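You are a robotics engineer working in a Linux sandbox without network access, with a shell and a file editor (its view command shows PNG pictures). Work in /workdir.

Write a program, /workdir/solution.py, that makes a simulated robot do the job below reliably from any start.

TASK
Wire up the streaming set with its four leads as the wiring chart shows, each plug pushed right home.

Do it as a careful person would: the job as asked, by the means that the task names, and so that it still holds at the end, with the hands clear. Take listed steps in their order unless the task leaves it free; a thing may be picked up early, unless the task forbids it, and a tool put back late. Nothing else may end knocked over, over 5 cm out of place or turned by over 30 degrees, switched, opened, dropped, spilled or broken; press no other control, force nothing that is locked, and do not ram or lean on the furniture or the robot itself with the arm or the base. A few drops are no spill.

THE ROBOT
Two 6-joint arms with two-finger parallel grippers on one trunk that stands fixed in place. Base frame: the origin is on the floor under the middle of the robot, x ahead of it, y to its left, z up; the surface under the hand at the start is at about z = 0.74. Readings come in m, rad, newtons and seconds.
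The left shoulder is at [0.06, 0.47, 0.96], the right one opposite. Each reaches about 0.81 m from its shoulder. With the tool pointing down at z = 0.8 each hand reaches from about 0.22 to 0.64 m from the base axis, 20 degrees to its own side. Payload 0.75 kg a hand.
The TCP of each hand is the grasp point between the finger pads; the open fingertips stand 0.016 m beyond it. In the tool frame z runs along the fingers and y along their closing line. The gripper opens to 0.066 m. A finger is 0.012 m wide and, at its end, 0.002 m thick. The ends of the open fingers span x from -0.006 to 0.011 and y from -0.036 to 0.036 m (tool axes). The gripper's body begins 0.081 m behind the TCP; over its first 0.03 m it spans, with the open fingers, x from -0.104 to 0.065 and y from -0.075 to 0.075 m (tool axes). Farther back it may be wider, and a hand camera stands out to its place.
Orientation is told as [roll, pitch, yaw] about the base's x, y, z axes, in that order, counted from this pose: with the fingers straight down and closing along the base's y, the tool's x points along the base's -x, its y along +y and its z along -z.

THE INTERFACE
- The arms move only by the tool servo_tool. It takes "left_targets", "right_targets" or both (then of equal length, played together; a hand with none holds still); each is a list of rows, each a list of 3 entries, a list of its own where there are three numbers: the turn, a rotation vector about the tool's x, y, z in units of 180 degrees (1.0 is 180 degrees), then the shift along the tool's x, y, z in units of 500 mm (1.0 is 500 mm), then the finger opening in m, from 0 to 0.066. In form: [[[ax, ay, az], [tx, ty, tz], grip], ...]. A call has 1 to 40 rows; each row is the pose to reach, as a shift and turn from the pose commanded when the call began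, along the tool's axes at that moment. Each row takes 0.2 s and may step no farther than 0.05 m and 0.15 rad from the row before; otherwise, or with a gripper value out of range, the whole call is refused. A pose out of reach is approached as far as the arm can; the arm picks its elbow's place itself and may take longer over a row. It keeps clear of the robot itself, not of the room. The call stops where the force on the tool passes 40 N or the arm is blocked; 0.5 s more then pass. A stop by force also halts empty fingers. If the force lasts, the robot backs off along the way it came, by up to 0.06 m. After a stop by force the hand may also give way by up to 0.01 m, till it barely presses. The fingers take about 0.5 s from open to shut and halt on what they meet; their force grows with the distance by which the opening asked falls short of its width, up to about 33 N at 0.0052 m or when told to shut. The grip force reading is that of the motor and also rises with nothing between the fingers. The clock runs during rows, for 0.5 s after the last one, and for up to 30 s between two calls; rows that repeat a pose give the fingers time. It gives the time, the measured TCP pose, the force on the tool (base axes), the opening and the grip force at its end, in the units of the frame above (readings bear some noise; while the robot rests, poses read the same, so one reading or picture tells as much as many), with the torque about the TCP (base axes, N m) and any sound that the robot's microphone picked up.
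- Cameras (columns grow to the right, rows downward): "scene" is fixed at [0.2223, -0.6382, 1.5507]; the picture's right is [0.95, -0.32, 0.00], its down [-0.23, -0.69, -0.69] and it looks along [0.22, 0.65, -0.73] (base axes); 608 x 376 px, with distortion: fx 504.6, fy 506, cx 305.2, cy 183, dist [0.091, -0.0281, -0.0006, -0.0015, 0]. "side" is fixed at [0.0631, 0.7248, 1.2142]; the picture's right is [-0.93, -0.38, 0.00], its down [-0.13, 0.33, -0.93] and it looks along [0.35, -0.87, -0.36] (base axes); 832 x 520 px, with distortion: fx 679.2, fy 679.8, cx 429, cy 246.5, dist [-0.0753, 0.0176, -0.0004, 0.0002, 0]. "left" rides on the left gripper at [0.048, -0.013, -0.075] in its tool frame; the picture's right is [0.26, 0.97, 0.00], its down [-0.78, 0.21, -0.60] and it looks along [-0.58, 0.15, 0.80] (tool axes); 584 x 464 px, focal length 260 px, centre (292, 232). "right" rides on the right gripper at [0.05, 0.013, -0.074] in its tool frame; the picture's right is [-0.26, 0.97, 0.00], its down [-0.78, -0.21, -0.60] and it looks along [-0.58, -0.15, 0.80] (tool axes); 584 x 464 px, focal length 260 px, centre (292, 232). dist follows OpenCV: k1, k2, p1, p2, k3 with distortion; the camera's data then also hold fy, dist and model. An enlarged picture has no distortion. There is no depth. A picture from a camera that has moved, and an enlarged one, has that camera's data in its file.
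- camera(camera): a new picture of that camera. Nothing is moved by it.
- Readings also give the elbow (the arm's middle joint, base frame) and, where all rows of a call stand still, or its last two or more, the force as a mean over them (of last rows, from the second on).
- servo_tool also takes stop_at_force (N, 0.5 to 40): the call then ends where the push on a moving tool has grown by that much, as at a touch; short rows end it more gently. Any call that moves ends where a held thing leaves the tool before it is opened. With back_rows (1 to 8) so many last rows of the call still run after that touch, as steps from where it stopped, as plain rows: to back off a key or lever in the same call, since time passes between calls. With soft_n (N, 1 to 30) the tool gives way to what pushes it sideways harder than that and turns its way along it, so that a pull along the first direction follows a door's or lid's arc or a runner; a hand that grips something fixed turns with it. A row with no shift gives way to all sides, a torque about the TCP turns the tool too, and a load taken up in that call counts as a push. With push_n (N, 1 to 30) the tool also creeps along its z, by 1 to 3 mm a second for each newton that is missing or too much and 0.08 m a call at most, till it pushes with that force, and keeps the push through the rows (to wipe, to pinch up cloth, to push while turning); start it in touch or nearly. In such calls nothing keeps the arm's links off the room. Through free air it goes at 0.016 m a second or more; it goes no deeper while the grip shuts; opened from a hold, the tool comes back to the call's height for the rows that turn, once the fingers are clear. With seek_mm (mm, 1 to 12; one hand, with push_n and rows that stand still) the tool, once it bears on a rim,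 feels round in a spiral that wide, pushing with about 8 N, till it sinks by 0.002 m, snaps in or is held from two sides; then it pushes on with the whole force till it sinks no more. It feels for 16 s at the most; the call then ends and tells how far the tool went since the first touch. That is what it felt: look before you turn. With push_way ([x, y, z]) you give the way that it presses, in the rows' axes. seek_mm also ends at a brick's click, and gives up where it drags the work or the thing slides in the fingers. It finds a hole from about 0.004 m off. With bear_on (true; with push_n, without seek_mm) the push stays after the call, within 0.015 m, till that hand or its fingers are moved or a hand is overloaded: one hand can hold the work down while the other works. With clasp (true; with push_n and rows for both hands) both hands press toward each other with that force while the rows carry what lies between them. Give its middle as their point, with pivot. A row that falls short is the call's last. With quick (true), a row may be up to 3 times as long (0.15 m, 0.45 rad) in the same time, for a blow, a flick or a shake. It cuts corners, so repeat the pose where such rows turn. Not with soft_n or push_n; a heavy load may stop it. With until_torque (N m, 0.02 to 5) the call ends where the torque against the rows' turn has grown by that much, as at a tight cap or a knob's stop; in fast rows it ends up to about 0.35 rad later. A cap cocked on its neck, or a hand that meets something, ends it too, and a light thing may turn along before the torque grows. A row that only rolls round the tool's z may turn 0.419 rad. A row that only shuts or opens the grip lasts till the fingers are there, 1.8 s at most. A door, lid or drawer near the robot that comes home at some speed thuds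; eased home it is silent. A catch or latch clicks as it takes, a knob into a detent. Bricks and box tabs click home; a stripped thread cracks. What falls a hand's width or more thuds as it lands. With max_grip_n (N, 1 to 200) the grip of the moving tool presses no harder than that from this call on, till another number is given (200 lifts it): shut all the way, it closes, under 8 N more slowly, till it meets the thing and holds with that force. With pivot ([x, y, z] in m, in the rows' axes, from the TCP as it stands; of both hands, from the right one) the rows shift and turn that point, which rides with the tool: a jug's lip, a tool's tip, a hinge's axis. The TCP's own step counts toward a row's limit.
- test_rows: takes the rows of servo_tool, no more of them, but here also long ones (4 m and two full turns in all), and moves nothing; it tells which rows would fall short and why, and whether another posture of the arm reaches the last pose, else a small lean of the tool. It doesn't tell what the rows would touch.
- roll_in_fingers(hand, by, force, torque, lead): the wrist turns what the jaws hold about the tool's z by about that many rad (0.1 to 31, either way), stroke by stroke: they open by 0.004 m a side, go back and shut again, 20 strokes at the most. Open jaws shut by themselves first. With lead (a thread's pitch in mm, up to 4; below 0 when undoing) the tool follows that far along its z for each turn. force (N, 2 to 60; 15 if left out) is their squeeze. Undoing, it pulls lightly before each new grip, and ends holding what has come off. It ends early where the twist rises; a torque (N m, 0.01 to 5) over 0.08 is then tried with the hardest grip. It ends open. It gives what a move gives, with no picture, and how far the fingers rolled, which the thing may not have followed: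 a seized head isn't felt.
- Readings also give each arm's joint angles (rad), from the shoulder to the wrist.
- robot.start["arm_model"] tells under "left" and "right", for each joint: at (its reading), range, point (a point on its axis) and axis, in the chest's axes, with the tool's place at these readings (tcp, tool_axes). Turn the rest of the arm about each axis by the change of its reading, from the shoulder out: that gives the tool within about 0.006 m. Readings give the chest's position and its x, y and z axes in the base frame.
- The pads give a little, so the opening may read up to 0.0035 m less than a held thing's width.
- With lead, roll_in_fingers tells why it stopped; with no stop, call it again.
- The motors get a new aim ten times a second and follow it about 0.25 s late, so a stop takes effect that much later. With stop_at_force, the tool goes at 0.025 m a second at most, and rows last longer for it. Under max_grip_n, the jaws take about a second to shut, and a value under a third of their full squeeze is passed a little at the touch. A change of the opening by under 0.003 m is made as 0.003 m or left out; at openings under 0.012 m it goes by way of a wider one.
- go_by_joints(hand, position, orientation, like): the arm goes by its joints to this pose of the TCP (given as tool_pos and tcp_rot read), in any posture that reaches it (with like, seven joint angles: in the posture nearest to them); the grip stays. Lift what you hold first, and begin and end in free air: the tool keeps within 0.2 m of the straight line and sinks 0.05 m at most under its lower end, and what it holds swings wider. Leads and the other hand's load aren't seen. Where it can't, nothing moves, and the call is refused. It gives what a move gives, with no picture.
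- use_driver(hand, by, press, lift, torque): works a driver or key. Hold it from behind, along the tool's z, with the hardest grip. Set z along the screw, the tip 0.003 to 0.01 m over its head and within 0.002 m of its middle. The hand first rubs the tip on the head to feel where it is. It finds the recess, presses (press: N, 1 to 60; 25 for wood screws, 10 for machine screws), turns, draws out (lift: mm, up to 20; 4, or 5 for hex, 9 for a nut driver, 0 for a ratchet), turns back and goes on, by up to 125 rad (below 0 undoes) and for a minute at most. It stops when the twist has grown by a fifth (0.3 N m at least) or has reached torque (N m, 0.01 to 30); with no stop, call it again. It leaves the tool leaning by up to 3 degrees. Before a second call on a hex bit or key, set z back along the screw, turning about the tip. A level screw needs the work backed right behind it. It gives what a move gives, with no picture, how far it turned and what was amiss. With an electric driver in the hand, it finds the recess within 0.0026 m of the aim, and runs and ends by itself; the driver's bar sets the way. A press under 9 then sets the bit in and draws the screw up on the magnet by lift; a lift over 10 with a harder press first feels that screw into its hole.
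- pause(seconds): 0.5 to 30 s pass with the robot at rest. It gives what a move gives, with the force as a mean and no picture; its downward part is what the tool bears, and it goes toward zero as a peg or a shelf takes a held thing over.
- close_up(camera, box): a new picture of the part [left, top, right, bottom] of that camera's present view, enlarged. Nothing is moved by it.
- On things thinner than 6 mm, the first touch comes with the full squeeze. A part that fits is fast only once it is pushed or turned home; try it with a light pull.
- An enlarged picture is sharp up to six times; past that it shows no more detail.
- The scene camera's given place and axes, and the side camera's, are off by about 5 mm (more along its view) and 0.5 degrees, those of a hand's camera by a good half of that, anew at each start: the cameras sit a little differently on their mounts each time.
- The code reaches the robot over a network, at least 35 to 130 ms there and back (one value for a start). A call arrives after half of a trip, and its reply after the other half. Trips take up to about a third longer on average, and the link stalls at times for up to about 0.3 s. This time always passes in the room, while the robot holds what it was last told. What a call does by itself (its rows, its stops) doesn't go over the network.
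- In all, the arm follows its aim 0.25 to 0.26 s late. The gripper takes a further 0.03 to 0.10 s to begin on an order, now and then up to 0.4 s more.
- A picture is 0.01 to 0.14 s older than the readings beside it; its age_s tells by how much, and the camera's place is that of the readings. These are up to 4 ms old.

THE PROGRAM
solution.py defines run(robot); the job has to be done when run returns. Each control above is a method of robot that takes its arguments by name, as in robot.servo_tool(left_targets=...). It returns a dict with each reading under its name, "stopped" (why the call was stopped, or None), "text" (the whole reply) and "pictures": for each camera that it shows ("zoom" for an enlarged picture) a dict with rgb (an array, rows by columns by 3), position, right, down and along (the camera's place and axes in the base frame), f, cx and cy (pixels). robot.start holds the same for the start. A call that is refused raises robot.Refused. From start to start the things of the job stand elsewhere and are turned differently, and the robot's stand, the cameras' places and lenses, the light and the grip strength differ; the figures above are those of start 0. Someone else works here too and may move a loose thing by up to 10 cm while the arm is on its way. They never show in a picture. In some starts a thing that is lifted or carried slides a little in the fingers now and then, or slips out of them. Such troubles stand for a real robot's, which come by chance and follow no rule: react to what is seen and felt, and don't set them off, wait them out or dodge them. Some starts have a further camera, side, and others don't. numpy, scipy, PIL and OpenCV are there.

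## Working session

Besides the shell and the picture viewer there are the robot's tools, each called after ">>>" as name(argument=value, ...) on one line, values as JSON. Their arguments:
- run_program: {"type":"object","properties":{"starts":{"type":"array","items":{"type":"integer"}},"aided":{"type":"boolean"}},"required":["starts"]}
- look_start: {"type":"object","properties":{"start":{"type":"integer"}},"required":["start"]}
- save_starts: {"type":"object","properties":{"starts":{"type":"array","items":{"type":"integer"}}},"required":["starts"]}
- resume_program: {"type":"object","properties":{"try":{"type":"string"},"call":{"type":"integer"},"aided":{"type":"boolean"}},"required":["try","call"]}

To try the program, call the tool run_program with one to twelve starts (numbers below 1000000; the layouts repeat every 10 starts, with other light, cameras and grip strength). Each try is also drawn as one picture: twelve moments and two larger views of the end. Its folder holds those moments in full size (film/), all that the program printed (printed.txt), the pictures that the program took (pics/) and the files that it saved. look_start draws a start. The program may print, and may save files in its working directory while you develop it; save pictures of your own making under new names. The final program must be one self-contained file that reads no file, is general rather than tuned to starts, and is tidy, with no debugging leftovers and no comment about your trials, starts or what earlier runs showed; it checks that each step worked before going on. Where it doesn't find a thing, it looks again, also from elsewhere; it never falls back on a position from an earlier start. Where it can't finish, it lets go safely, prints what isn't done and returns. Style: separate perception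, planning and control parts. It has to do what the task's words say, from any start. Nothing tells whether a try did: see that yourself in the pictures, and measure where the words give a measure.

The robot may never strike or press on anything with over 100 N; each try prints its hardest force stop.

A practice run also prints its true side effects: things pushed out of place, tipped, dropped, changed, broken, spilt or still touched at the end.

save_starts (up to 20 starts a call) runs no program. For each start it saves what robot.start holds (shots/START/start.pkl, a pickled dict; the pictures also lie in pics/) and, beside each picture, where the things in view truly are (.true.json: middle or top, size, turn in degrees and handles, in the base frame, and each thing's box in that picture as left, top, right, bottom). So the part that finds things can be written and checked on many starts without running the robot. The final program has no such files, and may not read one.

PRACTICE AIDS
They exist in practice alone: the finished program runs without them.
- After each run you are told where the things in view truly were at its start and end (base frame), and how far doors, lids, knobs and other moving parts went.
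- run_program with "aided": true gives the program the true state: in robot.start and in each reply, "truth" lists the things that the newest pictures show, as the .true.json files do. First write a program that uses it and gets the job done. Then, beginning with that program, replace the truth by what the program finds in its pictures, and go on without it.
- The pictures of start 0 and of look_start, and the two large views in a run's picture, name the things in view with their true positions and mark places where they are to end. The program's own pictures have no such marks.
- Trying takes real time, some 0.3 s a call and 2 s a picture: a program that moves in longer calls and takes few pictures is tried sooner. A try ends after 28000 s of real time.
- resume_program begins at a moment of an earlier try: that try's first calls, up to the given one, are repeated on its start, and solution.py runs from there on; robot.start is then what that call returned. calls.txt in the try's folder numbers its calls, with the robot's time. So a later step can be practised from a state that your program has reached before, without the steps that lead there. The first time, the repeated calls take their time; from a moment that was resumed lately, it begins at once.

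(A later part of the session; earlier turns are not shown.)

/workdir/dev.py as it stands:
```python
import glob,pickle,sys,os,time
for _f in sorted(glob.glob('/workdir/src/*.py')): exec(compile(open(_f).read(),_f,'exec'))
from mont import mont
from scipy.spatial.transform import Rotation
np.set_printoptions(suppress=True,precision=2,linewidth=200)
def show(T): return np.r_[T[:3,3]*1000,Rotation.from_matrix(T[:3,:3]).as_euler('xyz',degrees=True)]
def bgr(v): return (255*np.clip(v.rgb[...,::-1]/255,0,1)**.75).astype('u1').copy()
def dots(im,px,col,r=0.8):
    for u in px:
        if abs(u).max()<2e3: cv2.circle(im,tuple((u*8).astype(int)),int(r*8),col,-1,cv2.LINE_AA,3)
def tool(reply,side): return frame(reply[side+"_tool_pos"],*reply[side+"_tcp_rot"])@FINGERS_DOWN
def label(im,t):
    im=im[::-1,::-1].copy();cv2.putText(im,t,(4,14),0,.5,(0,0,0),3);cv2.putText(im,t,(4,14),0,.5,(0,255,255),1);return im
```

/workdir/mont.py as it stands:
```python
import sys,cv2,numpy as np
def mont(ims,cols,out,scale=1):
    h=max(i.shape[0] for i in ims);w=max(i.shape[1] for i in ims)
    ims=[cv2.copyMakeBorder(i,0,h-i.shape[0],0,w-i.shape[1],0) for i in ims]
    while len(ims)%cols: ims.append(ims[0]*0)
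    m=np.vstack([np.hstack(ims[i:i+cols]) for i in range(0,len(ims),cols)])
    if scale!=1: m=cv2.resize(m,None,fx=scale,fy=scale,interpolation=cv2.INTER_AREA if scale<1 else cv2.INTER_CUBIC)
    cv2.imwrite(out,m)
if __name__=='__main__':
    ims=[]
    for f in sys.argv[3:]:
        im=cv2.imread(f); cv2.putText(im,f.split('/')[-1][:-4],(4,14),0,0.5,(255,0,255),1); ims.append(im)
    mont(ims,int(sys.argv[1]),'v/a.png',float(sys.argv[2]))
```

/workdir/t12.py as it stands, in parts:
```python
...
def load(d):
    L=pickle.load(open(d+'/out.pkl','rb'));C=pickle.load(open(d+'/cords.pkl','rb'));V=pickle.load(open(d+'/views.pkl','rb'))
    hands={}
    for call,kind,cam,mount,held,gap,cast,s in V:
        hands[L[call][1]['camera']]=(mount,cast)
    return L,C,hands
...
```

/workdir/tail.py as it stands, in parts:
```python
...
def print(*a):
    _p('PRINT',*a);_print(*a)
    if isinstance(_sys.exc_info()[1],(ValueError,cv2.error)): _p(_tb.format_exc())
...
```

```bash
cd /workdir; cat mk.sh; cat tail.py; echo -----; cat tangle.py; echo -----; cat drop.py; echo ----; cat res.py; echo; ls; ls tries 2>/dev/null | tail -30
```

```text
#!/bin/sh
cat /workdir/src/*.py /workdir/tail.py $1 > /workdir/solution.py


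# ---------------- development only ----------------
import sys as _sys, pickle as _pk, io as _io, os as _os, time as _time, traceback as _tb
from scipy.spatial.transform import Rotation as _R
np.set_printoptions(suppress=True,precision=1,linewidth=220)
def _show(T): return np.r_[T[:3,3]*1000,_R.from_matrix(T[:3,:3]).as_euler('xyz',degrees=True)]
_LOG=[];_NOTES=[];_STATE={'t':0};_SNAPS={};_VIEWS=[]
def _p(*a): _NOTES.append(' '.join(str(x) for x in (f"[{len(_LOG)-1} {_STATE['t']:.0f}s]",*a)))
class _Rec:
    def __init__(s,r):
        s._r=r;s.start=r.start;s.Refused=r.Refused;_LOG.append(('start',{},s._pack(r.start)))
    def _pack(s,rep):
        rep=dict(rep);rep['pictures']={k:{**p,'rgb':cv2.imencode('.png',p['rgb'])[1]} for k,p in (rep.get('pictures') or {}).items() if k!='scene' and k!='side'};return rep
    def __getattr__(s,n):
        def f(**k):
            rep=getattr(s._r,n)(**k);_LOG.append((n,k,s._pack(rep)));_STATE['t']=rep.get('time_s',_STATE['t'])
            x=[l for l in rep['text'].split('\n') if l.startswith(('heard','stopped','the '))]
            if x: _p('   >>',x)
            return rep
        return f
class _Pk(_pk.Pickler):
    def persistent_id(s,o):
        if isinstance(o,_Rec): return 'robot'
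        if isinstance(o,type) and globals().get(o.__name__) is o and o is not Counter: return o.__name__
def _snap(w):
    b=_io.BytesIO();e=[h.eases for h in w.hands];l=[h.lens for h in w.hands];r=[h.arm.reply for h in w.hands]
    for h in w.hands: h.eases={};h.lens={**h.lens,'rgb':np.broadcast_to(np.uint8(0),h.lens['rgb'].shape)[...,:0]};h.arm.reply={}
    _Pk(b).dump(w);_SNAPS[len(_LOG)-1]=b.getvalue()
    for h,x,y,z in zip(w.hands,e,l,r): h.eases=x;h.lens=y;h.arm.reply=z
def _load(run,call,robot):
    class U(_pk.Unpickler):
        def persistent_load(s,n): return robot if n=='robot' else globals()[n]
    return U(_io.BytesIO(_pk.load(open(f'/workdir/runs/{run}/snaps.pkl','rb'))[call])).load()
def _wrap(owner,name,after,before=None):
    g=globals() if owner is None else None
    f=g[name] if g else getattr(owner,name)
    def w(*a,**k):
        if before: before(*a,**k)
        r=f(*a,**k)
        if after: after(r,*a,**k)
        return r
    if g: g[name]=w
    else: setattr(owner,name,w)
def _pl(ps): return ' '.join(f"{p.kind[0]}({middle_of(p)[0]*1e3:.0f},{middle_of(p)[1]*1e3:.0f},{heading(p.pose)/DEG:.0f}{'' if middle_of(p)[2]<-0.039 else f'^{middle_of(p)[2]*1e3:.0f}:{_show(p.pose)[4]:.0f}'}|{p.share:.2f})" for p in ps)
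def _F(h): return h.arm.reply[h.arm.side+'_wrist_force']
_wrap(Hand,'go',lambda r,h,*P,**k:_p('  go',h.arm.side,_show(P[-1]@FINGERS_DOWN),'err',_show(h.pose@FINGERS_DOWN)-_show(P[-1]@FINGERS_DOWN),'F',_F(h),'q',h.arm.joints[[2,4]].round(2).tolist()))
_wrap(Hand,'set_grip',lambda r,h,*a,**k:_p('  grip',round(a[0],4),h.arm.gap,h.arm.reply[h.arm.side+'_grasp_force'],_show(h.pose@FINGERS_DOWN)))
def _nudge(r,h,shift,force=0,*a,**k):
    i=_STATE['ins'];_p('  nudge',np.array(shift)*1e3,force,'tip',i.tip*1e3,_show(i.hold.pose)[3:],'F',_F(h),'pinch',i.offset(i.hold.pinch)[1:]*1e3,round(i.hold.pinch[0]*1e3,1))
_wrap(Hand,'nudge',_nudge)
_wrap(Insertion,'line_up',None,lambda i:_STATE.update(ins=i))
_wrap(Insertion,'withdraw',None,lambda i:_p(' WITHDRAW'))
_wrap(Wiring,'plug_in',None,lambda w,s:(_STATE.update(socket=s),_snap(w),_p(' ENTER',s.name)))
_wrap(Insertion,'press',lambda r,i,*a:_p(' PRESSED',r,i.snapped),lambda i,*a:(_STATE.update(ins=i),_p(' PRESS',i.tip*1e3)))
_wrap(Wiring,'put_back',None,lambda w:_p('PUT BACK'))
_wrap(Wiring,'push_again',None,lambda w,s:(_STATE.update(socket=s),_p('PUSH AGAIN',s.name)))
_wrap(Wiring,'step',None,lambda w:(_STATE.update(w=w),_snap(w)))
_wrap(Wiring,'observe',lambda r,w,*a,**k:_p('  loose',_pl(w.bench.loose)))
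_wrap(None,'fit_fingers',lambda r,v,g,P:_p('  fingers',round(r.share,2),_show(inv(P)@r.pose)))
_wrap(None,'find_plugs',lambda r,*a:_p('  plugs',_pl(r)))
_wrap(None,'stand_off',lambda r,v,c,s:_p(' STANDOFF',s.name,r and round(r*1e3,1),round(_STATE['best'].share,2),_show(inv(c@seat_of(s))@_STATE['best'].pose)))
_wrap(None,'plan_job',lambda j,*a:_p('JOB',j and (j.socket.name if j.place is None else ('MOVE',_show(j.place)),j.grasp.hand.arm.side,_show(j.grasp.pose@FINGERS_DOWN)[[0,4]],round(j.grasp.opening*1e3),_pl([j.plug])),f"cpu {_time.process_time()-_STATE['cpu']:.1f}"),lambda *a:_STATE.update(cpu=_time.process_time()))
def _cords(c,sights,plug):
    _STATE.setdefault('cords',[]).append((len(_LOG)-1,plug.kind,plug.pose,c,[cam for v,cam in sights]));_p('  cords',len(c))
_wrap(None,'find_cords',_cords)
def _out(w,plug,grasp,*a):
    d=np.linalg.norm(way_out(plug,grasp.pose,w.bench.cords_round(plug)))
    if d>1e-4: _p(' WAYOUT',round(d*1e3))
_wrap(Wiring,'close_on',None,_out)
def _locate(h,view,search=False,_f=Hand.locate):
    H=h.pose;r=_f(h,view,search);_p('  locate',r,_STATE['set'],_show(h.pose@FINGERS_DOWN)-_show(H@FINGERS_DOWN));return r
Hand.locate=_locate
_wrap(None,'fit_set',lambda r,*a:_STATE.update(set=(round(float(r.share),2),int(r.count))))
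_wrap(None,'find_set',lambda r,*a:_STATE.update(set=('find',round(float(r.share),2),int(r.count))))
_wrap(None,'best_plug_fit',lambda r,*a,**k:_STATE.update(best=r))
def _measure(o,_f=Hold.measure):
    held=o.held;_f(o);_VIEWS.append((len(_LOG)-1,o.kind,o.hand.camera,o.hand.mount,o.held,o.hand.arm.gap,o.hand.cast,_STATE.get('socket') and _STATE['socket'].name))
    _p('  held',round(_STATE['best'].share,2),_show(inv(held)@o.held),'in set',_show(o.pose))
Hold.measure=_measure
_print=print
def print(*a):
    _p('PRINT',*a);_print(*a)
    if isinstance(_sys.exc_info()[1],(ValueError,cv2.error)): _p(_tb.format_exc())
def _guarded(f,robot):
    t=_time.time()
    try: f(_Rec(robot))
    except Exception: _p(_tb.format_exc());raise
    finally:
        _p('real',round(_time.time()-t),'cpu',round(_time.process_time()))
        _pk.dump(_LOG,open('out.pkl','wb'));_pk.dump(_SNAPS,open('snaps.pkl','wb'));_pk.dump(_VIEWS,open('views.pkl','wb'));_pk.dump(_STATE.get('cords'),open('cords.pkl','wb'));open('notes.txt','w').write('\n'.join(_NOTES)+'\n')
_run=run
def run(robot): _guarded(_run,robot)
-----
# dev only: a wrong first guess of the set's place, and a prelude that tangles the leads
def _tangle(robot):
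    r=np.random.default_rng(int(abs(np.array(robot.start['arm_model']['left']['at']).sum()+np.array(robot.start['pictures']['left']['rgb']).mean())*1e4))
    d=np.array([r.uniform(-.035,.035),r.uniform(-.13,.13),r.uniform(-.015,.015)]);_p('SHIFT',d*1e3)
    Calibration.AHEAD=shifted(Calibration.AHEAD,*d);fb=Calibration.from_base
    Calibration.from_base=lambda c,pose:fb(c,shifted(pose,*d) if len(c.sightings)<4 else pose)
    w=Wiring(robot);n=0
    for _ in range(20):
        if n>=5: break
        try:
            raw=[h for h in w.hands if len(h.calibration.sightings)<3]
            if w.hold: w.put_back();continue
            if raw: w.calibrate(raw[0]);continue
            if not w.bench.loose: break
            p=w.bench.loose[r.integers(len(w.bench.loose))];k=KINDS[p.kind]
            for g in possible_grasps(w.hands,p,w.bench.obstacles_round(p),[(k.length/2,k.width)],PITCHES):
                for _ in range(20):
                    y=np.clip(middle_of(p)[1]+r.choice([-1,1])*r.uniform(.03,.11),-.28,.27)
                    place=lying(p.kind,r.uniform(-.14,-.045),y,r.uniform(-.6,.6))
                    if ease_of_taking(g.hand,p._replace(pose=place),g.pose,NO_CORDS)>1: break
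                else: continue
                w.take(p,g);_p('TANGLE',_pl([p]),_show(place));w.lay_down(shifted(place,z=.009));n+=1
                break
        except (Setback,Surprise) as e: _p('prelude',repr(e))
    while w.hold: w.attempt(w.put_back)
    for h in w.hands: h.arm.grip=WIDE_OPEN;h.park()
    w.bench=Bench();_p('TANGLED');w.work()
def run(robot): _guarded(_tangle,robot)
-----
# dev only: let some plugs fall on their way, to try the recovery
def _dropping(f):
    def g(w,socket):
        if 'rng' not in _STATE: _STATE['rng']=np.random.default_rng(int(abs(w.hands[0].arm.chain.zero.sum())*1e4));_STATE['drops']=0
        r=_STATE['rng']
        if _STATE['drops']<4 and r.random()<0.4:
            _STATE['drops']+=1;h=w.hold.hand;end=Insertion(w.hold,socket).before(0.02);s=r.random()
            P=between(h.pose,end,s);P[2,3]=r.choice([0.042,0.042,0.02]) if s<0.85 else end[2,3];h.travel(P)
            _p('DROP',_show(w.hold.pose));h.set_grip(0.04);h.arm.ramp(h.arm.joints+h.arm.lead,2);h.set_grip(0)
        return f(w,socket)
    return g
Wiring.plug_in=_dropping(Wiring.plug_in)
----
def _resume(run,call):
    def go(robot):
        w=_load(run,call,robot);L=_pk.load(open(f'/workdir/runs/{run}/out.pkl','rb'));rep=robot.pause(seconds=0.5)
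        for k in ('pushes','fumbles','surprises'): w.bench.__dict__.setdefault(k,Counter())
        if w.hold: w.hold.__dict__.setdefault('put_backs',0)
        for h in w.hands:
            p=L[0][2]['pictures'][h.arm.side];h.lens={**p,'rgb':cv2.imdecode(p['rgb'],1)};h.arm.read(rep)
        w.work()
    return lambda robot:_guarded(go,robot)

ba3.pkl
ba4.pkl
brief.sh
cv.py
dev.py
drop.py
e.py
exp1.py
exp2.py
exp3.py
held.pkl
hv.py
jobs.py
mk.sh
mont.py
mounts.pkl
old
pics
poses0.pkl
poses1.pkl
pv.py
reach.py
replay.py
replay11.py
res.py
restore.py
runs
seg.sh
shots
solution.py
src
start0
state11.pkl
stats.py
stress.py
t1.py
t10.py
t11.py
t12.py
t13.py
t14.py
t15.py
t2.py
t3.py
t4.py
t5.py
t6.py
t7.py
t8.py
t9.py
tail.py
tangle.py
v
viewlog.py
x.py
x2.npy
```

```bash
cd /workdir; cat seg.sh jobs.py pv.py; ls runs | tail -15; grep -n "stopped" runs/026_start142/notes.txt | cut -c1-220 | head -30
```

```text
#!/bin/sh
awk -F'[][ ]' -v a=$2 -v b=$3 '$2>=a && $2<=b' runs/$1*/notes.txt | sed -e 's/array(//g; s/np.float64//g; s/  */ /g' | cut -c1-${4:-170}
import sys,re,glob
for r in sys.argv[1:]:
  for d in sorted(glob.glob(f'runs/{r}*')):
    out=[]
    for l in open(d+'/notes.txt'):
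        l=l.replace('array(','').replace('np.float64','');n=l.split()[0][1:] if l.strip() else ''
        if ' JOB ' in l:
            m=re.search(r"JOB \((.*), '(left|right)', \[(.*?),(.*?)\]\), (\d+), '(.*)\|",l)
            if not m: out.append(f'{n}:NONE');continue
            t=m.group(1);t='MOVE'+str([round(float(x)) for x in re.findall(r'-?\d+\.\d*',t)[:2]]).replace(' ','') if 'MOVE' in t else t.strip("'").replace('computer','co').replace('capture','ca').replace('console','cs').replace(' ','')
            out.append(f"{n}:{m.group(6)}){m.group(2)[0].upper()}{-float(m.group(3)):.0f}/{-float(m.group(4)):.0f}>{t}")
        elif 'WAYOUT' in l: out.append('out'+l.split()[-1])
        elif 'WITHDRAW' in l: out.append('WD')
        elif 'PUSH AGAIN' in l: out.append('again')
        elif 'Setback' in l: out.append(f"{n}:!{l.split('Setback: ')[1].strip()[:40]}")
        elif 'pop' in l or 'thud' in l or '40 N' in l: out.append(f"{n}:!{re.search('pop|thud|40 N',l).group(0)}")
        elif 'TANGLED' in l: out=[f'{n}:TANGLED']
        elif 'DROP' in l: out.append(f'{n}:DROP')
        elif 'Traceback' in l: out.append('CRASH')
    print(d[5:],' '.join(out))
from dev import *
# pv.py RUN cols scale call...
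d=glob.glob(f'runs/{sys.argv[1]}*')[0];L=pickle.load(open(d+'/out.pkl','rb'));ims=[]
for c in map(int,sys.argv[4:]):
    for k,p in L[c][2]['pictures'].items():
        im=cv2.imdecode(p['rgb'],1)[...,::-1];im=(255*(im/255.)**.7).astype('u1');ims.append(label(im,f'{c} {k}'))
mont(ims,int(sys.argv[2]),'v/a.png',float(sys.argv[3]))
023_start137
023_start138
023_start139
024_start126
025_start126
026_start140
026_start141
026_start142
026_start143
026_start144
026_start145
026_start146
026_start147
026_start148
026_start149
3427:[1909 2434s]    >> ['stopped in row 6 (right hand): the force on the tool passed its limit at 49 N (the readings are from after the stop); the commanded pose is now the measured one']
3429:[1910 2435s]    >> ['stopped in row 3 (right hand): the force on the tool passed its limit at 44 N (the readings are from after the stop); the commanded pose is now the measured one']
3431:[1911 2436s]    >> ['stopped in row 2 (right hand): the force on the tool passed its limit at 46 N (the readings are from after the stop); the commanded pose is now the measured one']
3433:[1912 2437s]    >> ['stopped in row 2 (right hand): the force on the tool passed its limit at 42 N (the readings are from after the stop); the commanded pose is now the measured one']
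3435:[1913 2438s]    >> ['stopped in row 2 (right hand): the force on the tool passed its limit at 40 N (the readings are from after the stop); the commanded pose is now the measured one']
3437:[1914 2440s]    >> ['stopped in row 2 (right hand): the force on the tool passed its limit at 40 N (the readings are from after the stop); the commanded pose is now the measured one']
3439:[1915 2441s]    >> ['stopped in row 2 (right hand): the force on the tool passed its limit at 40 N (the readings are from after the stop); the commanded pose is now the measured one']
3441:[1916 2442s]    >> ['stopped in row 2 (right hand): the force on the tool passed its limit at 40 N (the readings are from after the stop); the commanded pose is now the measured one']
3443:[1917 2443s]    >> ['stopped in row 3 (right hand): the force on the tool passed its limit at 40 N (the readings are from after the stop); the commanded pose is now the measured one']
3445:[1918 2444s]    >> ['heard: pop', 'stopped in row 2 (right hand): the force on the tool passed its limit at 40 N (the readings are from after the stop); the commanded pose is now the measured one']
9140:[4943 6714s]    >> ['stopped in row 3 (right hand): the arm was blocked; the commanded pose is now the measured one']
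9149:[4950 6722s]    >> ['stopped in row 3 (right hand): the arm was blocked; the commanded pose is now the measured one']
```

```bash
cd /workdir; ./seg.sh 026_start142 1860 1925 200
```

```text
[1860 2365s] go left [-130. 131. 70. 0.3 -25.1 -0.5] err [-0.4 -2.4 -0.8 0.2 -0.3 -0.5] F [-2.8, 5.1, 1.2] q [1.95, 0.69]
[1861 2365s] locate True (0.99, 70) [0.3 0.2 0.2 0. 0.1 0. ]
[1861 2365s] plugs 
[1861 2365s] loose u(-98,-174,-10|0.73) u(-101,-200,-44|0.65)
[1862 2367s] go left [-130. 51. 70. 0.3 -25.1 -0.5] err [-0.1 0.7 1.1 0.6 -0.3 -0.3] F [-3.2, 5.6, 0.8] q [1.64, 0.85]
[1863 2367s] locate True (1.0, 88) [-0.1 -0. 0.2 -0. 0.1 -0. ]
[1863 2367s] plugs 
[1863 2367s] loose u(-98,-174,-10|0.66) u(-101,-200,-44|0.58)
[1864 2369s] go left [-130. -29. 70. 0.3 -25.1 -0.5] err [ 2.6 -0.1 -1. 0.2 -0. 0.1] F [-3.6, 8.1, 0.8] q [1.23, 1.04]
[1865 2369s] locate True (0.99, 135) [-0.2 0.1 0.1 0. 0. 0. ]
[1865 2369s] plugs 
[1865 2369s] loose u(-98,-174,-10|0.59) u(-101,-200,-44|0.53)
[1866 2372s] go left [-280. 21. 160. 0.3 -0.1 -0.4] err [ 0.6 2. 1.1 0.1 -0.5 -0.2] F [2.8, -6.4, -0.2] q [1.49, 1.3]
[1867 2372s] locate True (0.96, 167) [ 0.2 -0.1 0.1 -0.1 -0.1 -0. ]
[1867 2372s] plugs 
[1867 2372s] loose u(-98,-174,-10|0.53) u(-101,-200,-44|0.47)
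[1868 2375s] go left [-280. 171. 160. 0.3 -0.1 -0.4] err [-0.7 -1.4 0.6 -0.8 -0. 0.3] F [2.1, -5.3, 0.7] q [2.06, 1.14]
[1869 2375s] locate True (1.0, 62) [-0.2 -0. -0.1 0. 0. 0. ]
[1869 2375s] plugs 
[1869 2375s] loose u(-98,-174,-10|0.48) u(-101,-200,-44|0.43)
[1870 2378s] go left [-174.4 300.8 196.1 0.3 -0.1 -0.4] err [-0.6 0.2 -3.2 -0.1 0.9 0. ] F [-4.1, 1.1, -1.3] q [2.03, 1.27]
[1871 2380s] go right [-280. -234.5 160. 0.4 0.1 -1. ] err [ 0.4 -0.5 -4.6 -0.7 0.3 -0.3] F [-1.7, -4.5, -0.5] q [2.08, 1.14]
[1872 2380s] locate True (1.0, 82) [-0.2 -0.1 -0.1 -0. -0. 0. ]
[1872 2380s] plugs u(-95,-174,-11|0.86) u(-101,-200,-42|0.79)
[1872 2380s] loose u(-95,-174,-11|0.86) u(-101,-200,-42|0.79)
[1873 2382s] go right [-280. -84.6 160. 0.4 0.1 -1. ] err [-1.4 -0.3 -1.9 -0.6 -0.1 0.1] F [-1.4, -6.4, -0.9] q [1.52, 1.29]
[1874 2382s] locate True (1.0, 184) [-0.2 -0. 0. 0. -0. -0. ]
[1874 2382s] plugs u(-94,-176,-9|0.79)
[1874 2382s] loose u(-94,-176,-9|0.79)
[1875 2385s] go right [-110. -34.6 120. 0.4 0.1 -1. ] err [ 1.9 0.8 0.3 -0.1 0.2 -0.1] F [-5.7, -9.4, -0.8] q [0.68, 1.56]
[1876 2385s] locate True (1.0, 102) [ 0.2 -0.1 0.1 0. -0. -0. ]
[1876 2385s] plugs u(-99,-176,-4|0.75)
[1876 2385s] loose u(-99,-176,-4|0.75)
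[1877 2387s] go right [-110. -154.5 120. 0.4 0.1 -1. ] err [-3. -0.6 -1.3 0.5 -0.1 0.2] F [4.6, 5.2, -0.7] q [1.45, 1.21]
[1878 2387s] locate True (1.0, 94) [ 0.2 0.1 -0.1 0. -0. 0.1]
[1878 2387s] plugs u(-99,-174,-8|0.94)
[1878 2387s] loose u(-99,-174,-8|0.94)
[1879 2390s] go right [-110. -374.5 120. 0.4 0.1 -1. ] err [-0.6 0.8 2.5 0.9 0. -0.2] F [5.7, 2.5, -1.7] q [2.0, 1.04]
[1880 2390s] locate False (0.0, 0) [0. 0. 0. 0. 0. 0.]
[1880 2390s] plugs u(-102,-198,-45|0.88) u(-99,-171,-14|0.71)
[1880 2390s] loose u(-102,-198,-45|0.88) u(-99,-171,-14|0.71)
[1881 2393s] go right [-171.8 -364.5 196.3 0.4 0.1 -1. ] err [-0. 1.4 1.9 0.2 -0.3 0.4] F [2.7, 1.8, -1.5] q [2.03, 1.27]
[1882 2394s] go left [-110. 311. 120. 0.3 -0.1 -0.4] err [-1. -2.9 -0.1 -0.3 -0.1 -0.4] F [-4.5, 0.5, -0.7] q [1.99, 1.04]
[1883 2394s] locate False (0.0, 0) [0. 0. 0. 0. 0. 0.]
[1883 2394s] plugs 
[1883 2394s] loose u(-102,-198,-45|0.79) u(-99,-171,-14|0.64)
[1884 2397s] go left [-110. 91. 120. 0.3 -0.1 -0.4] err [ 0.7 0.2 -1.4 0.7 0.1 -0.1] F [-4.5, 5.6, -0.6] q [1.38, 1.26]
[1885 2397s] locate True (1.0, 87) [-0. -0. -0.2 0. -0. -0. ]
[1885 2397s] plugs 
[1885 2397s] loose u(-102,-198,-45|0.71) u(-99,-171,-14|0.58)
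[1886 2399s] go left [-110. -29. 120. 0.3 -0.1 -0.4] err [ 1.9 0.8 -2.7 0.5 -0.1 0.2] F [-7.1, 10.2, -1.8] q [0.61, 1.6]
[1887 2399s] locate True (1.0, 132) [-0.1 0. -0. 0.1 -0. 0. ]
[1887 2399s] plugs u(-102,-200,-45|0.89) u(-99,-175,-6|0.85)
[1887 2399s] loose u(-102,-200,-45|0.89) u(-99,-175,-6|0.85)
[1887 2399s] JOB (('MOVE', [ -85. , -255.8, -42.1, 0. , 0. , -3.1])), 'right', [-63.3, -27. ]), 19, 'u(-99,-175,-6|0.85)') cpu 0.7
[1888 2404s] go left [-174.4 300.8 196.1 0.3 -0.1 -0.4] err [ 1.3 1.1 1.8 -1.2 -0.4 0.1] F [4.3, -3.5, -0.2] q [2.03, 1.26]
[1889 2407s] go right [ -78.9 -175.2 63.9 -0. -5. -3.1] err [ 0.5 -1.8 -7.9 -0.8 0.6 0.2] F [-4.1, -4.5, 1.0] q [1.51, 1.02]
[1890 2407s] locate True (1.0, 89) [-0.1 -0.1 -0.2 0. -0. 0. ]
[1890 2407s] plugs u(-99,-174,-9|0.99) u(-102,-200,-45|0.80)
[1890 2407s] loose u(-99,-174,-9|0.99) u(-102,-200,-45|0.80)
[1891 2409s] go right [-174.1 -162.4 23.9 -0. -27. -8.9] err [ 0.2 -1.2 0.3 -0.4 -0.4 0.1] F [0.4, 1.4, 2.4] q [1.93, 0.75]
[1892 2409s] locate True (0.99, 89) [-0.1 -0. 0.2 -0.1 0.1 0.1]
[1892 2409s] plugs u(-96,-175,-9|0.88) u(-101,-201,-45|0.82)
[1892 2409s] loose u(-96,-175,-9|0.88) u(-101,-201,-45|0.82)
[1893 2409s] cords 7128
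[1894 2412s] go right [-153.5 -165.9 -11.7 -0. -27. -8.8] err [ 0.9 -0.7 0.6 0. -0.2 -0.6] F [-3.1, -3.5, 2.2] q [1.91, 0.67]
[1895 2412s] WAYOUT 59
[1896 2413s] go right [-145.7 -166.8 -29.6 0. -27. -8.7] err [-0.7 2. 3.4 0.4 -0.1 0.1] F [-5.8, -5.8, 8.2] q [1.89, 0.63]
[1897 2414s] go right [-145.7 -166.8 -29.6 0. -27. -8.7] err [-0.4 2.2 3. 0.3 -0.2 0.1] F [-6.3, -5.9, 12.3] q [1.89, 0.63]
[1898 2415s] go right [-145.7 -166.8 -29.6 0. -27. -8.7] err [-0.4 1.8 2.2 0.2 -0.3 0.4] F [-3.0, 0.0, 16.9] q [1.89, 0.63]
[1899 2416s] go right [-145.7 -166.8 -29.6 0. -27. -8.7] err [-0.1 2.3 2. -0.1 0.1 0.4] F [-8.0, -6.4, 18.8] q [1.88, 0.63]
[1900 2417s] grip 0.0 0.0032 32.3 [-143.8 -167.2 -27.6 -0.3 -26.9 -8.9]
[1901 2420s] go right [-211.2 -156.7 2.3 -0.3 -26.9 -8.9] err [ 13.4 -12.1 -6.6 -0.8 0.1 -1.6] F [7.0, 3.0, -3.8] q [1.98, 0.72]
[1902 2423s] go right [-162.2 -252. -0.3 -0.1 -26.9 -2.7] err [-9.2 12.6 0. 1.2 0.3 1. ] F [2.9, 6.3, 2.7] q [2.26, 0.46]
[1903 2425s] go right [-148.6 -252.7 -27. -0.1 -26.9 -2.7] err [-1.3 4.1 0.5 0.4 -0.3 0.4] F [-1.2, 2.8, 5.6] q [2.23, 0.42]
[1905 2428s] grip 0.0149 0.0144 0.0 [-150.1 -250.2 -26.7 0.3 -27.2 -2.7]
[1906 2430s] go right [-171.4 -249.4 14.8 0.3 -27.2 -2.7] err [ 2.7 -1.5 1.9 0.4 -0.1 -0.5] F [7.4, 7.8, -3.8] q [2.28, 0.49]
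[1907 2431s] go right [-180.3 -251.1 35.4 -0.1 -26.9 -2.7] err [10. 13. 6.5 1.6 -1.5 1.3] F [20.5, 18.4, -1.4] q [2.26, 0.53]
[1908 2431s] locate True (1.0, 75) [ 0.1 -0.2 0. -0. 0.1 -0. ]
[1908 2431s] plugs u(-112,-232,17|0.94) u(-96,-272,-37|0.89)
[1908 2431s] loose u(-112,-232,17|0.94) u(-96,-272,-37|0.89)
[1909 2434s] >> ['stopped in row 6 (right hand): the force on the tool passed its limit at 49 N (the readings are from after the stop); the commanded pose is now the measured one']
[1909 2434s] PRINT Setback: the force on the tool passed its limit at 49 N (the readings are from after the stop).
[1910 2435s] >> ['stopped in row 3 (right hand): the force on the tool passed its limit at 44 N (the readings are from after the stop); the commanded pose is now the measured one']
[1910 2435s] PRINT Setback: the force on the tool passed its limit at 44 N (the readings are from after the stop).
[1911 2436s] >> ['stopped in row 2 (right hand): the force on the tool passed its limit at 46 N (the readings are from after the stop); the commanded pose is now the measured one']
[1911 2436s] PRINT Setback: the force on the tool passed its limit at 46 N (the readings are from after the stop).
[1912 2437s] >> ['stopped in row 2 (right hand): the force on the tool passed its limit at 42 N (the readings are from after the stop); the commanded pose is now the measured one']
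[1912 2437s] PRINT Setback: the force on the tool passed its limit at 42 N (the readings are from after the stop).
[1913 2438s] >> ['stopped in row 2 (right hand): the force on the tool passed its limit at 40 N (the readings are from after the stop); the commanded pose is now the measured one']
[1913 2438s] PRINT Setback: the force on the tool passed its limit at 40 N (the readings are from after the stop).
[1914 2440s] >> ['stopped in row 2 (right hand): the force on the tool passed its limit at 40 N (the readings are from after the stop); the commanded pose is now the measured one']
[1914 2440s] PRINT Setback: the force on the tool passed its limit at 40 N (the readings are from after the stop).
[1915 2441s] >> ['stopped in row 2 (right hand): the force on the tool passed its limit at 40 N (the readings are from after the stop); the commanded pose is now the measured one']
[1915 2441s] PRINT Setback: the force on the tool passed its limit at 40 N (the readings are from after the stop).
[1916 2442s] >> ['stopped in row 2 (right hand): the force on the tool passed its limit at 40 N (the readings are from after the stop); the commanded pose is now the measured one']
[1916 2442s] PRINT Setback: the force on the tool passed its limit at 40 N (the readings are from after the stop).
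[1917 2443s] >> ['stopped in row 3 (right hand): the force on the tool passed its limit at 40 N (the readings are from after the stop); the commanded pose is now the measured one']
[1917 2443s] PRINT Setback: the force on the tool passed its limit at 40 N (the readings are from after the stop).
[1918 2444s] >> ['heard: pop', 'stopped in row 2 (right hand): the force on the tool passed its limit at 40 N (the readings are from after the stop); the commanded pose is now the measured one']
[1918 2444s] PRINT Setback: the force on the tool passed its limit at 40 N (the readings are from after the stop).
[1919 2445s] go right [-130. -234.5 160. 0.4 0.1 -1. ] err [ 1.3 -0.1 -5.4 -0.3 0. 0.3] F [5.1, 4.1, -0.3] q [1.7, 1.22]
[1920 2445s] locate True (0.98, 79) [ 0.1 0. -0. 0. -0. -0. ]
[1920 2445s] plugs s(-121,-244,-50^-22:18|0.88) u(-97,-272,-38|0.87) u(-115,-232,16|0.70)
[1920 2445s] loose u(-97,-272,-38|0.87) u(-115,-232,16|0.70)
[1921 2448s] go right [-130. -84.6 160. 0.4 0.1 -1. ] err [-1.9 0.4 0. -0.3 0. 0.3] F [-5.4, -6.5, -1.4] q [1.09, 1.46]
[1922 2448s] locate True (0.99, 109) [-0.2 0.1 0.1 0. -0. -0. ]
[1922 2448s] plugs s(-116,-254,-54|0.73) u(-97,-272,-37|0.72) u(-114,-234,19|0.71)
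[1922 2448s] loose u(-97,-272,-37|0.72) u(-114,-234,19|0.71)
[1923 2451s] go right [-171.8 -364.5 196.3 0.4 0.1 -1. ] err [-2.6 -0.5 0.7 0.9 -0.2 -0.5] F [3.3, 2.4, -0.3] q [2.04, 1.26]
[1924 2453s] go left [-130. 171. 160. 0.3 -0.1 -0.4] err [-0.1 -1.2 -5.7 0.9 0.5 0.2] F [-3.2, 4.1, -0.9] q [1.67, 1.24]
[1925 2453s] locate True (0.91, 42) [-0.4 0. 0.1 -0. -0.1 0. ]
[1925 2453s] plugs 
[1925 2453s] loose u(-97,-272,-37|0.64) u(-114,-234,19|0.64)
```

```bash
cd /workdir; python pv.py 026_start142 2 1 1890 1892 1908 1920
```

```text
(no output)
```

View /workdir/v/a.png

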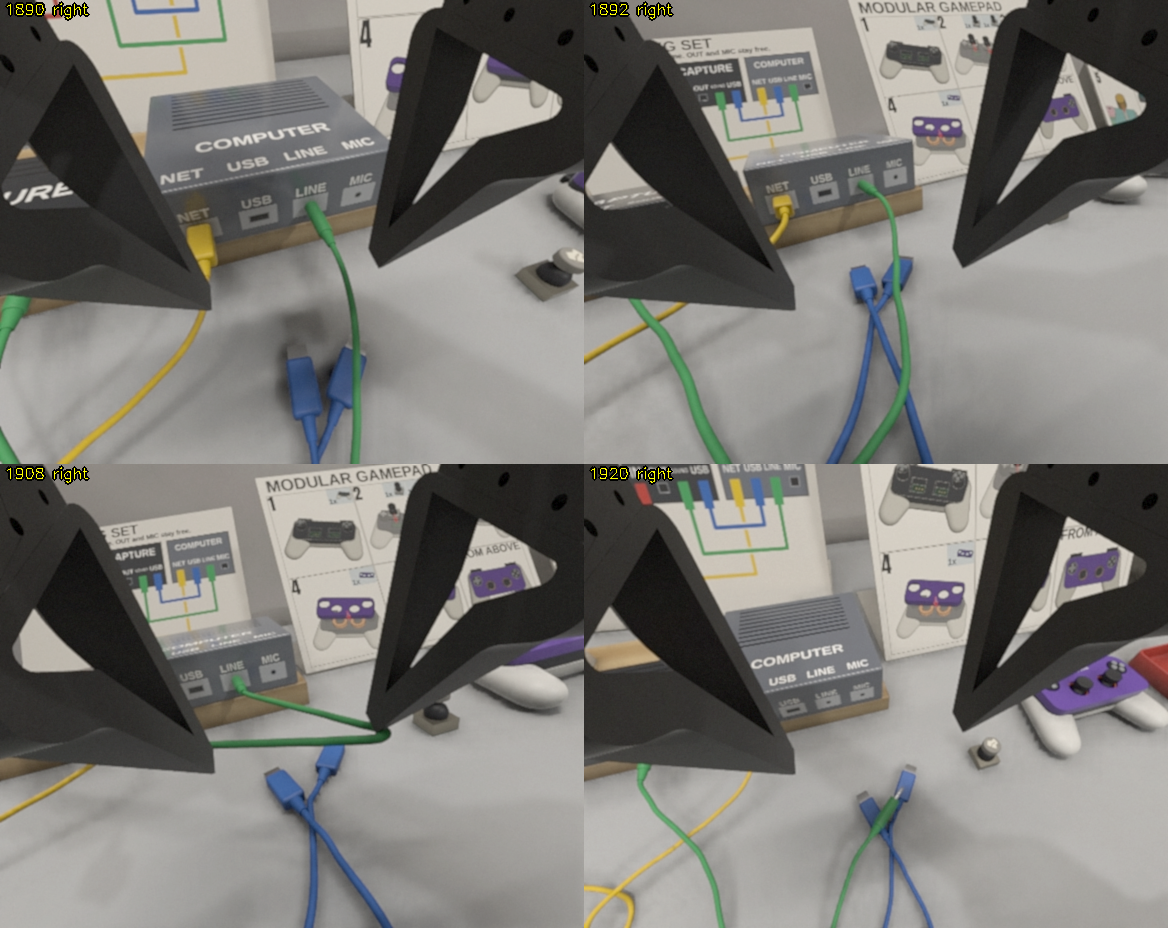

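```bash
cd /workdir; for s in 142 143 148 149; do echo == $s; tail -400 runs/026_start$s/notes.txt | grep -E "JOB|plugs [a-z]" | sed -e 's/array(//g; s/np.float64//g; s/  */ /g' | cut -c1-150 | tail -12; done
```

```text
== 142
[5367 7293s] plugs s(-5,-167,-85|0.58) s(-110,-182,105|0.58)
[5376 7306s] plugs v(-132,209,-22^-23:-9|0.87) s(-17,-91,-90|0.59)
[5382 7316s] plugs v(-132,212,-17^-24:-8|0.58)
[5400 7346s] plugs v(-134,215,-18^-24:-8|0.59)
[5406 7356s] plugs v(-130,213,-17^-25:-8|0.66) s(-25,-89,67|0.62)
[5408 7360s] plugs v(-130,217,-12^-26:-7|0.63)
[5415 7369s] JOB ('console VIDEO', 'left', [-23.3, -27. ]), 34, 'v(-130,217,-12^-26:-7|0.46)') cpu 0.0
[5431 7398s] plugs s(-8,-176,93|0.62)
[5433 7402s] plugs s(-9,-165,-92|0.57)
[5442 7414s] plugs v(-132,209,-23^-23:-11|0.86) s(-16,-89,-92|0.56)
[5461 7443s] plugs s(-1,-95,90|0.60)
[5481 7474s] JOB None cpu 0.0
== 143
[6941 10056s] plugs u(-86,-209,-4|0.62)
[6967 10098s] plugs u(-90,-212,-32|0.68)
[6971 10106s] plugs u(-89,-214,-10|0.66)
[6973 10110s] plugs u(-89,-209,-16|0.68)
[6975 10114s] plugs u(-93,-210,-31|0.57)
[6982 10124s] JOB ('computer USB', 'right', [-22.3, -27. ]), 30, 'u(-93,-210,-31|0.41)') cpu 0.0
[6998 10155s] plugs u(-86,-211,-13|0.59)
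[7007 10168s] plugs u(-85,-210,-4|0.63)
[7033 10210s] plugs u(-89,-213,-31|0.65)
[7037 10218s] plugs u(-89,-214,-9|0.67)
[7039 10221s] plugs u(-89,-208,-18|0.73)
[7048 10236s] JOB None cpu 0.0
== 148
[1605 1953s] plugs v(-70,218,1|0.65)
[1610 1961s] plugs v(-71,218,0|0.60)
[1621 1973s] plugs v(-70,218,1|0.66)
[1625 1978s] plugs v(-70,218,1|0.58)
[1627 1980s] plugs v(-70,218,0|0.67)
[1629 1982s] plugs v(-70,217,0|0.65)
[1647 2006s] plugs v(-55,220,17|0.82)
[1649 2008s] plugs v(-55,227,16|0.62)
[1651 2011s] plugs v(-61,231,17|0.62)
[1653 2013s] plugs v(-61,225,17|0.62)
[1655 2016s] plugs v(-61,213,18|0.56)
[1662 2025s] JOB None cpu 0.0
== 149
[1716 1994s] plugs u(-70,-166,8|0.62)
[1725 2005s] JOB None cpu 0.0
[1746 2024s] plugs u(-70,-163,8|0.78)
[1748 2026s] plugs u(-70,-168,7|0.61)
[1753 2033s] plugs u(-71,-171,7|0.62)
[1764 2045s] plugs u(-68,-165,4|0.58)
[1770 2052s] plugs u(-66,-170,9|0.60)
[1772 2054s] plugs u(-66,-165,9|0.69)
[1790 2075s] plugs u(-64,-162,7|0.82)
[1796 2083s] plugs u(-71,-166,9|0.64)
[1798 2086s] plugs u(-70,-156,7|0.60)
[1805 2094s] JOB None cpu 0.0
```

```bash
cd /workdir; cat > t16.py <<'E'
from dev import *
ims=[]
for run,c in (('026_start142',5415),('026_start143',6982),('026_start148',0),('026_start149',0)):
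    L=pickle.load(open(f'runs/{run}/out.pkl','rb'))
    idx=[i for i,l in enumerate(L) if l[0]=='close_up']
    print(run,len(L),idx[-6:])
    i=idx[-1]
    for j in (i-3,i):
        while not L[j][2]['pictures']: j-=1
        for k,p in L[j][2]['pictures'].items():
            im=cv2.imdecode(p['rgb'],1)[...,::-1];im=(255*(im/255.)**.7).astype('u1');ims.append(label(cv2.resize(im,(584,464)),f'{run} {j} {k}'))
mont(ims,4,'v/a.png',0.7)
E
python t16.py; for s in 148 149; do grep -n "JOB" runs/026_start$s/notes.txt | sed -e 's/array(//g; s/np.float64//g; s/  */ /g' | cut -c1-150 | tail -14; done
```

```text
026_start142 5483 [5212, 5341, 5344, 5347, 5350, 5354]
026_start143 7050 [6839, 6842, 6845, 6848, 6852, 6855]
026_start148 1664 [1453, 1456, 1459, 1462, 1465, 1469]
026_start149 1807 [1728, 1731, 1734, 1737, 1741, 1744]
1249:[714 902s] JOB ('computer LINE', 'right', [-21.9, -27. ]), 24, 's(-84,-109,-40|0.99)') cpu 0.1
1441:[841 1038s] JOB ('console VIDEO', 'left', [-23.3, -27. ]), 34, 'v(-61,231,16|0.58)') cpu 0.1
1567:[906 1122s] JOB ('capture SOUND', 'right', [-21.9, -27. ]), 24, 's(-89,-65,70|0.63)') cpu 0.1
1694:[972 1206s] JOB ('console VIDEO', 'left', [-23.3, -27. ]), 34, 'v(-61,231,16|0.58)') cpu 0.0
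1820:[1037 1288s] JOB ('capture USB', 'right', [-22.3, -27. ]), 30, 'u(-56,-30,57|1.00)') cpu 0.9
1984:[1137 1401s] JOB ('console VIDEO', 'left', [-23.3, -27. ]), 34, 'v(-61,230,16|0.62)') cpu 0.0
2110:[1202 1484s] JOB ('capture SOUND', 'right', [-21.9, -27. ]), 24, 's(-100,-72,74|1.00)') cpu 0.0
2163:[1246 1528s] JOB ('computer NET', 'right', [-21.3, -27. ]), 29, 'n(-25,5,-20|0.81)') cpu 0.0
2245:[1318 1591s] JOB ('capture IN', 'left', [-24.5, -32. ]), 28, 'v(-61,230,17|0.47)') cpu 0.1
2372:[1384 1676s] JOB ('console VIDEO', 'left', [-23.3, -27. ]), 34, 'v(-61,229,16|0.55)') cpu 0.0
2499:[1450 1763s] JOB None cpu 0.0
2636:[1530 1853s] JOB ('console VIDEO', 'left', [-23.3, -27. ]), 34, 'v(-61,229,16|0.55)') cpu 0.0
2763:[1596 1939s] JOB ('console VIDEO', 'left', [-23.3, -27. ]), 34, 'v(-61,229,16|0.55)') cpu 0.0
2890:[1662 2025s] JOB None cpu 0.0
1367:[830 943s] JOB (('MOVE', [-60. , 230.6, -41.3, 0. , 0. , 20.6])), 'left', [-75.3, -27. ]), 19, 'v(-74,172,41|0.93)') cpu 0.6
1507:[908 1040s] JOB ('computer USB', 'right', [-22.3, -27. ]), 30, 'u(-124,-129,22|0.66)') cpu 0.0
1633:[973 1119s] JOB (('MOVE', [-59.5, 183.8, -41.3, 0. , 0. , 13.8])), 'left', [-16., 0.]), 28, 'v(-83,212,28|0.98)') cpu 0.7
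1774:[1053 1214s] JOB ('computer USB', 'right', [-22.3, -27. ]), 30, 'u(-124,-130,22|0.62)') cpu 0.0
1900:[1118 1291s] JOB ('capture IN', 'left', [-23.3, -27. ]), 34, 'v(-72,181,16|1.00)') cpu 0.0
2062:[1217 1397s] JOB ('computer USB', 'right', [-22.3, -27. ]), 30, 'u(-124,-129,21|0.59)') cpu 0.0
2188:[1282 1474s] JOB ('console VIDEO', 'left', [-23.3, -27. ]), 34, 'v(-138,180,77|1.00)') cpu 0.0
2351:[1382 1584s] JOB ('computer USB', 'right', [-22.3, -27. ]), 30, 'u(-124,-129,21|0.66)') cpu 0.0
2477:[1447 1661s] JOB ('capture USB', 'right', [-22.3, -27. ]), 30, 'u(-123,-125,21|0.37)') cpu 0.0
2604:[1513 1743s] JOB ('capture USB', 'right', [-22.3, -27. ]), 30, 'u(-123,-125,20|0.40)') cpu 0.0
2731:[1579 1825s] JOB ('computer USB', 'right', [-22.3, -27. ]), 30, 'u(-126,-132,2|0.41)') cpu 0.0
2859:[1646 1907s] JOB (('MOVE', [ -60. , -164.7, -42.1, 0. , 0. , 1. ])), 'right', [-50.7, -17. ]), 19, 'u(-126,-132,2|0.41)') cpu 0.7
3000:[1725 2005s] JOB None cpu 0.0
3137:[1805 2094s] JOB None cpu 0.0
```

View /workdir/v/a.png

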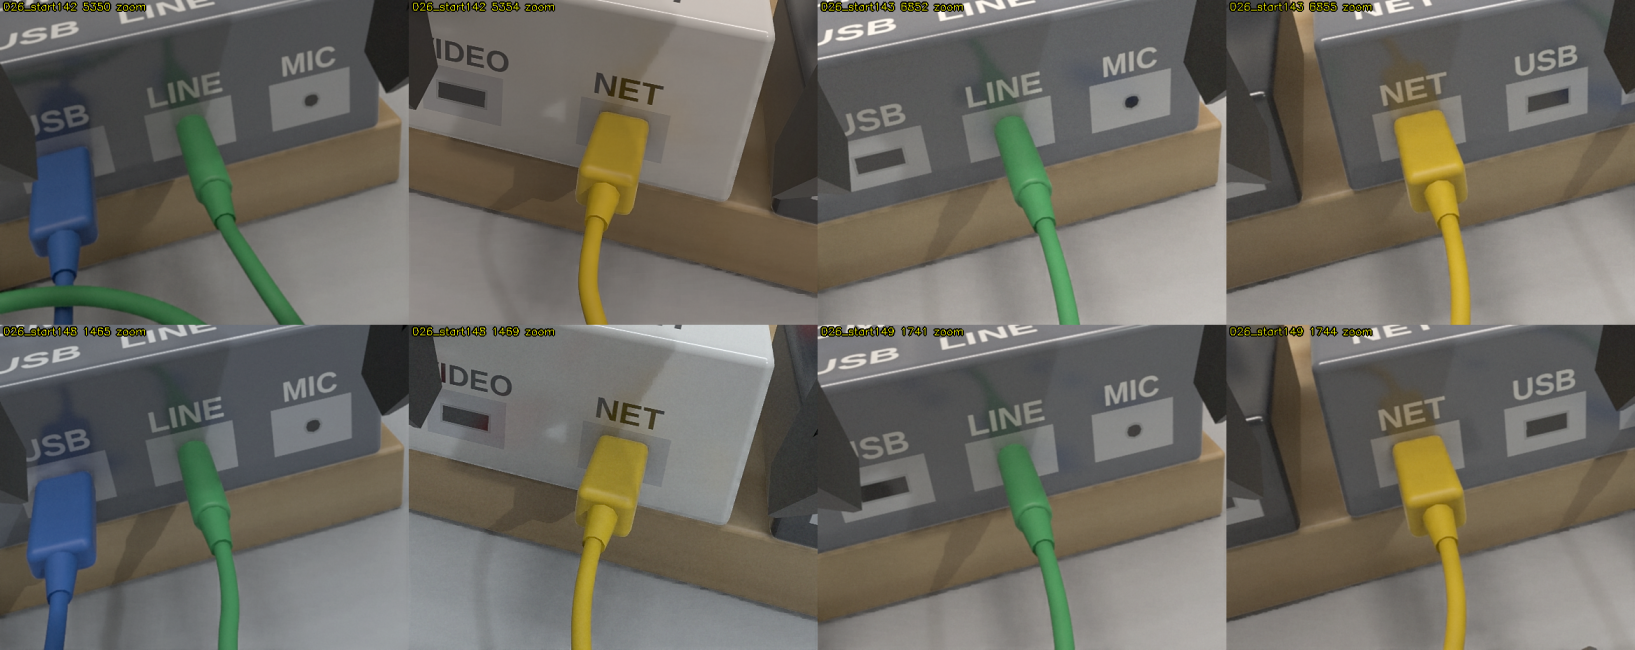

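```bash
cd /workdir; cat > t16.py <<'E'
from dev import *
ims=[]
for run,cs in (('026_start142',(5376,5442)),('026_start143',(7037,7039)),('026_start148',(1647,1627)),('026_start149',(1790,1746))):
    L=pickle.load(open(f'runs/{run}/out.pkl','rb'))
    for j in cs:
        for k,p in L[j][2]['pictures'].items():
            im=cv2.imdecode(p['rgb'],1)[...,::-1];im=(255*(im/255.)**.7).astype('u1');ims.append(label(cv2.resize(im,(584,464)),f'{run} {j} {k}'))
mont(ims,4,'v/a.png',0.8)
E
python t16.py
```

```text
(no output)
```

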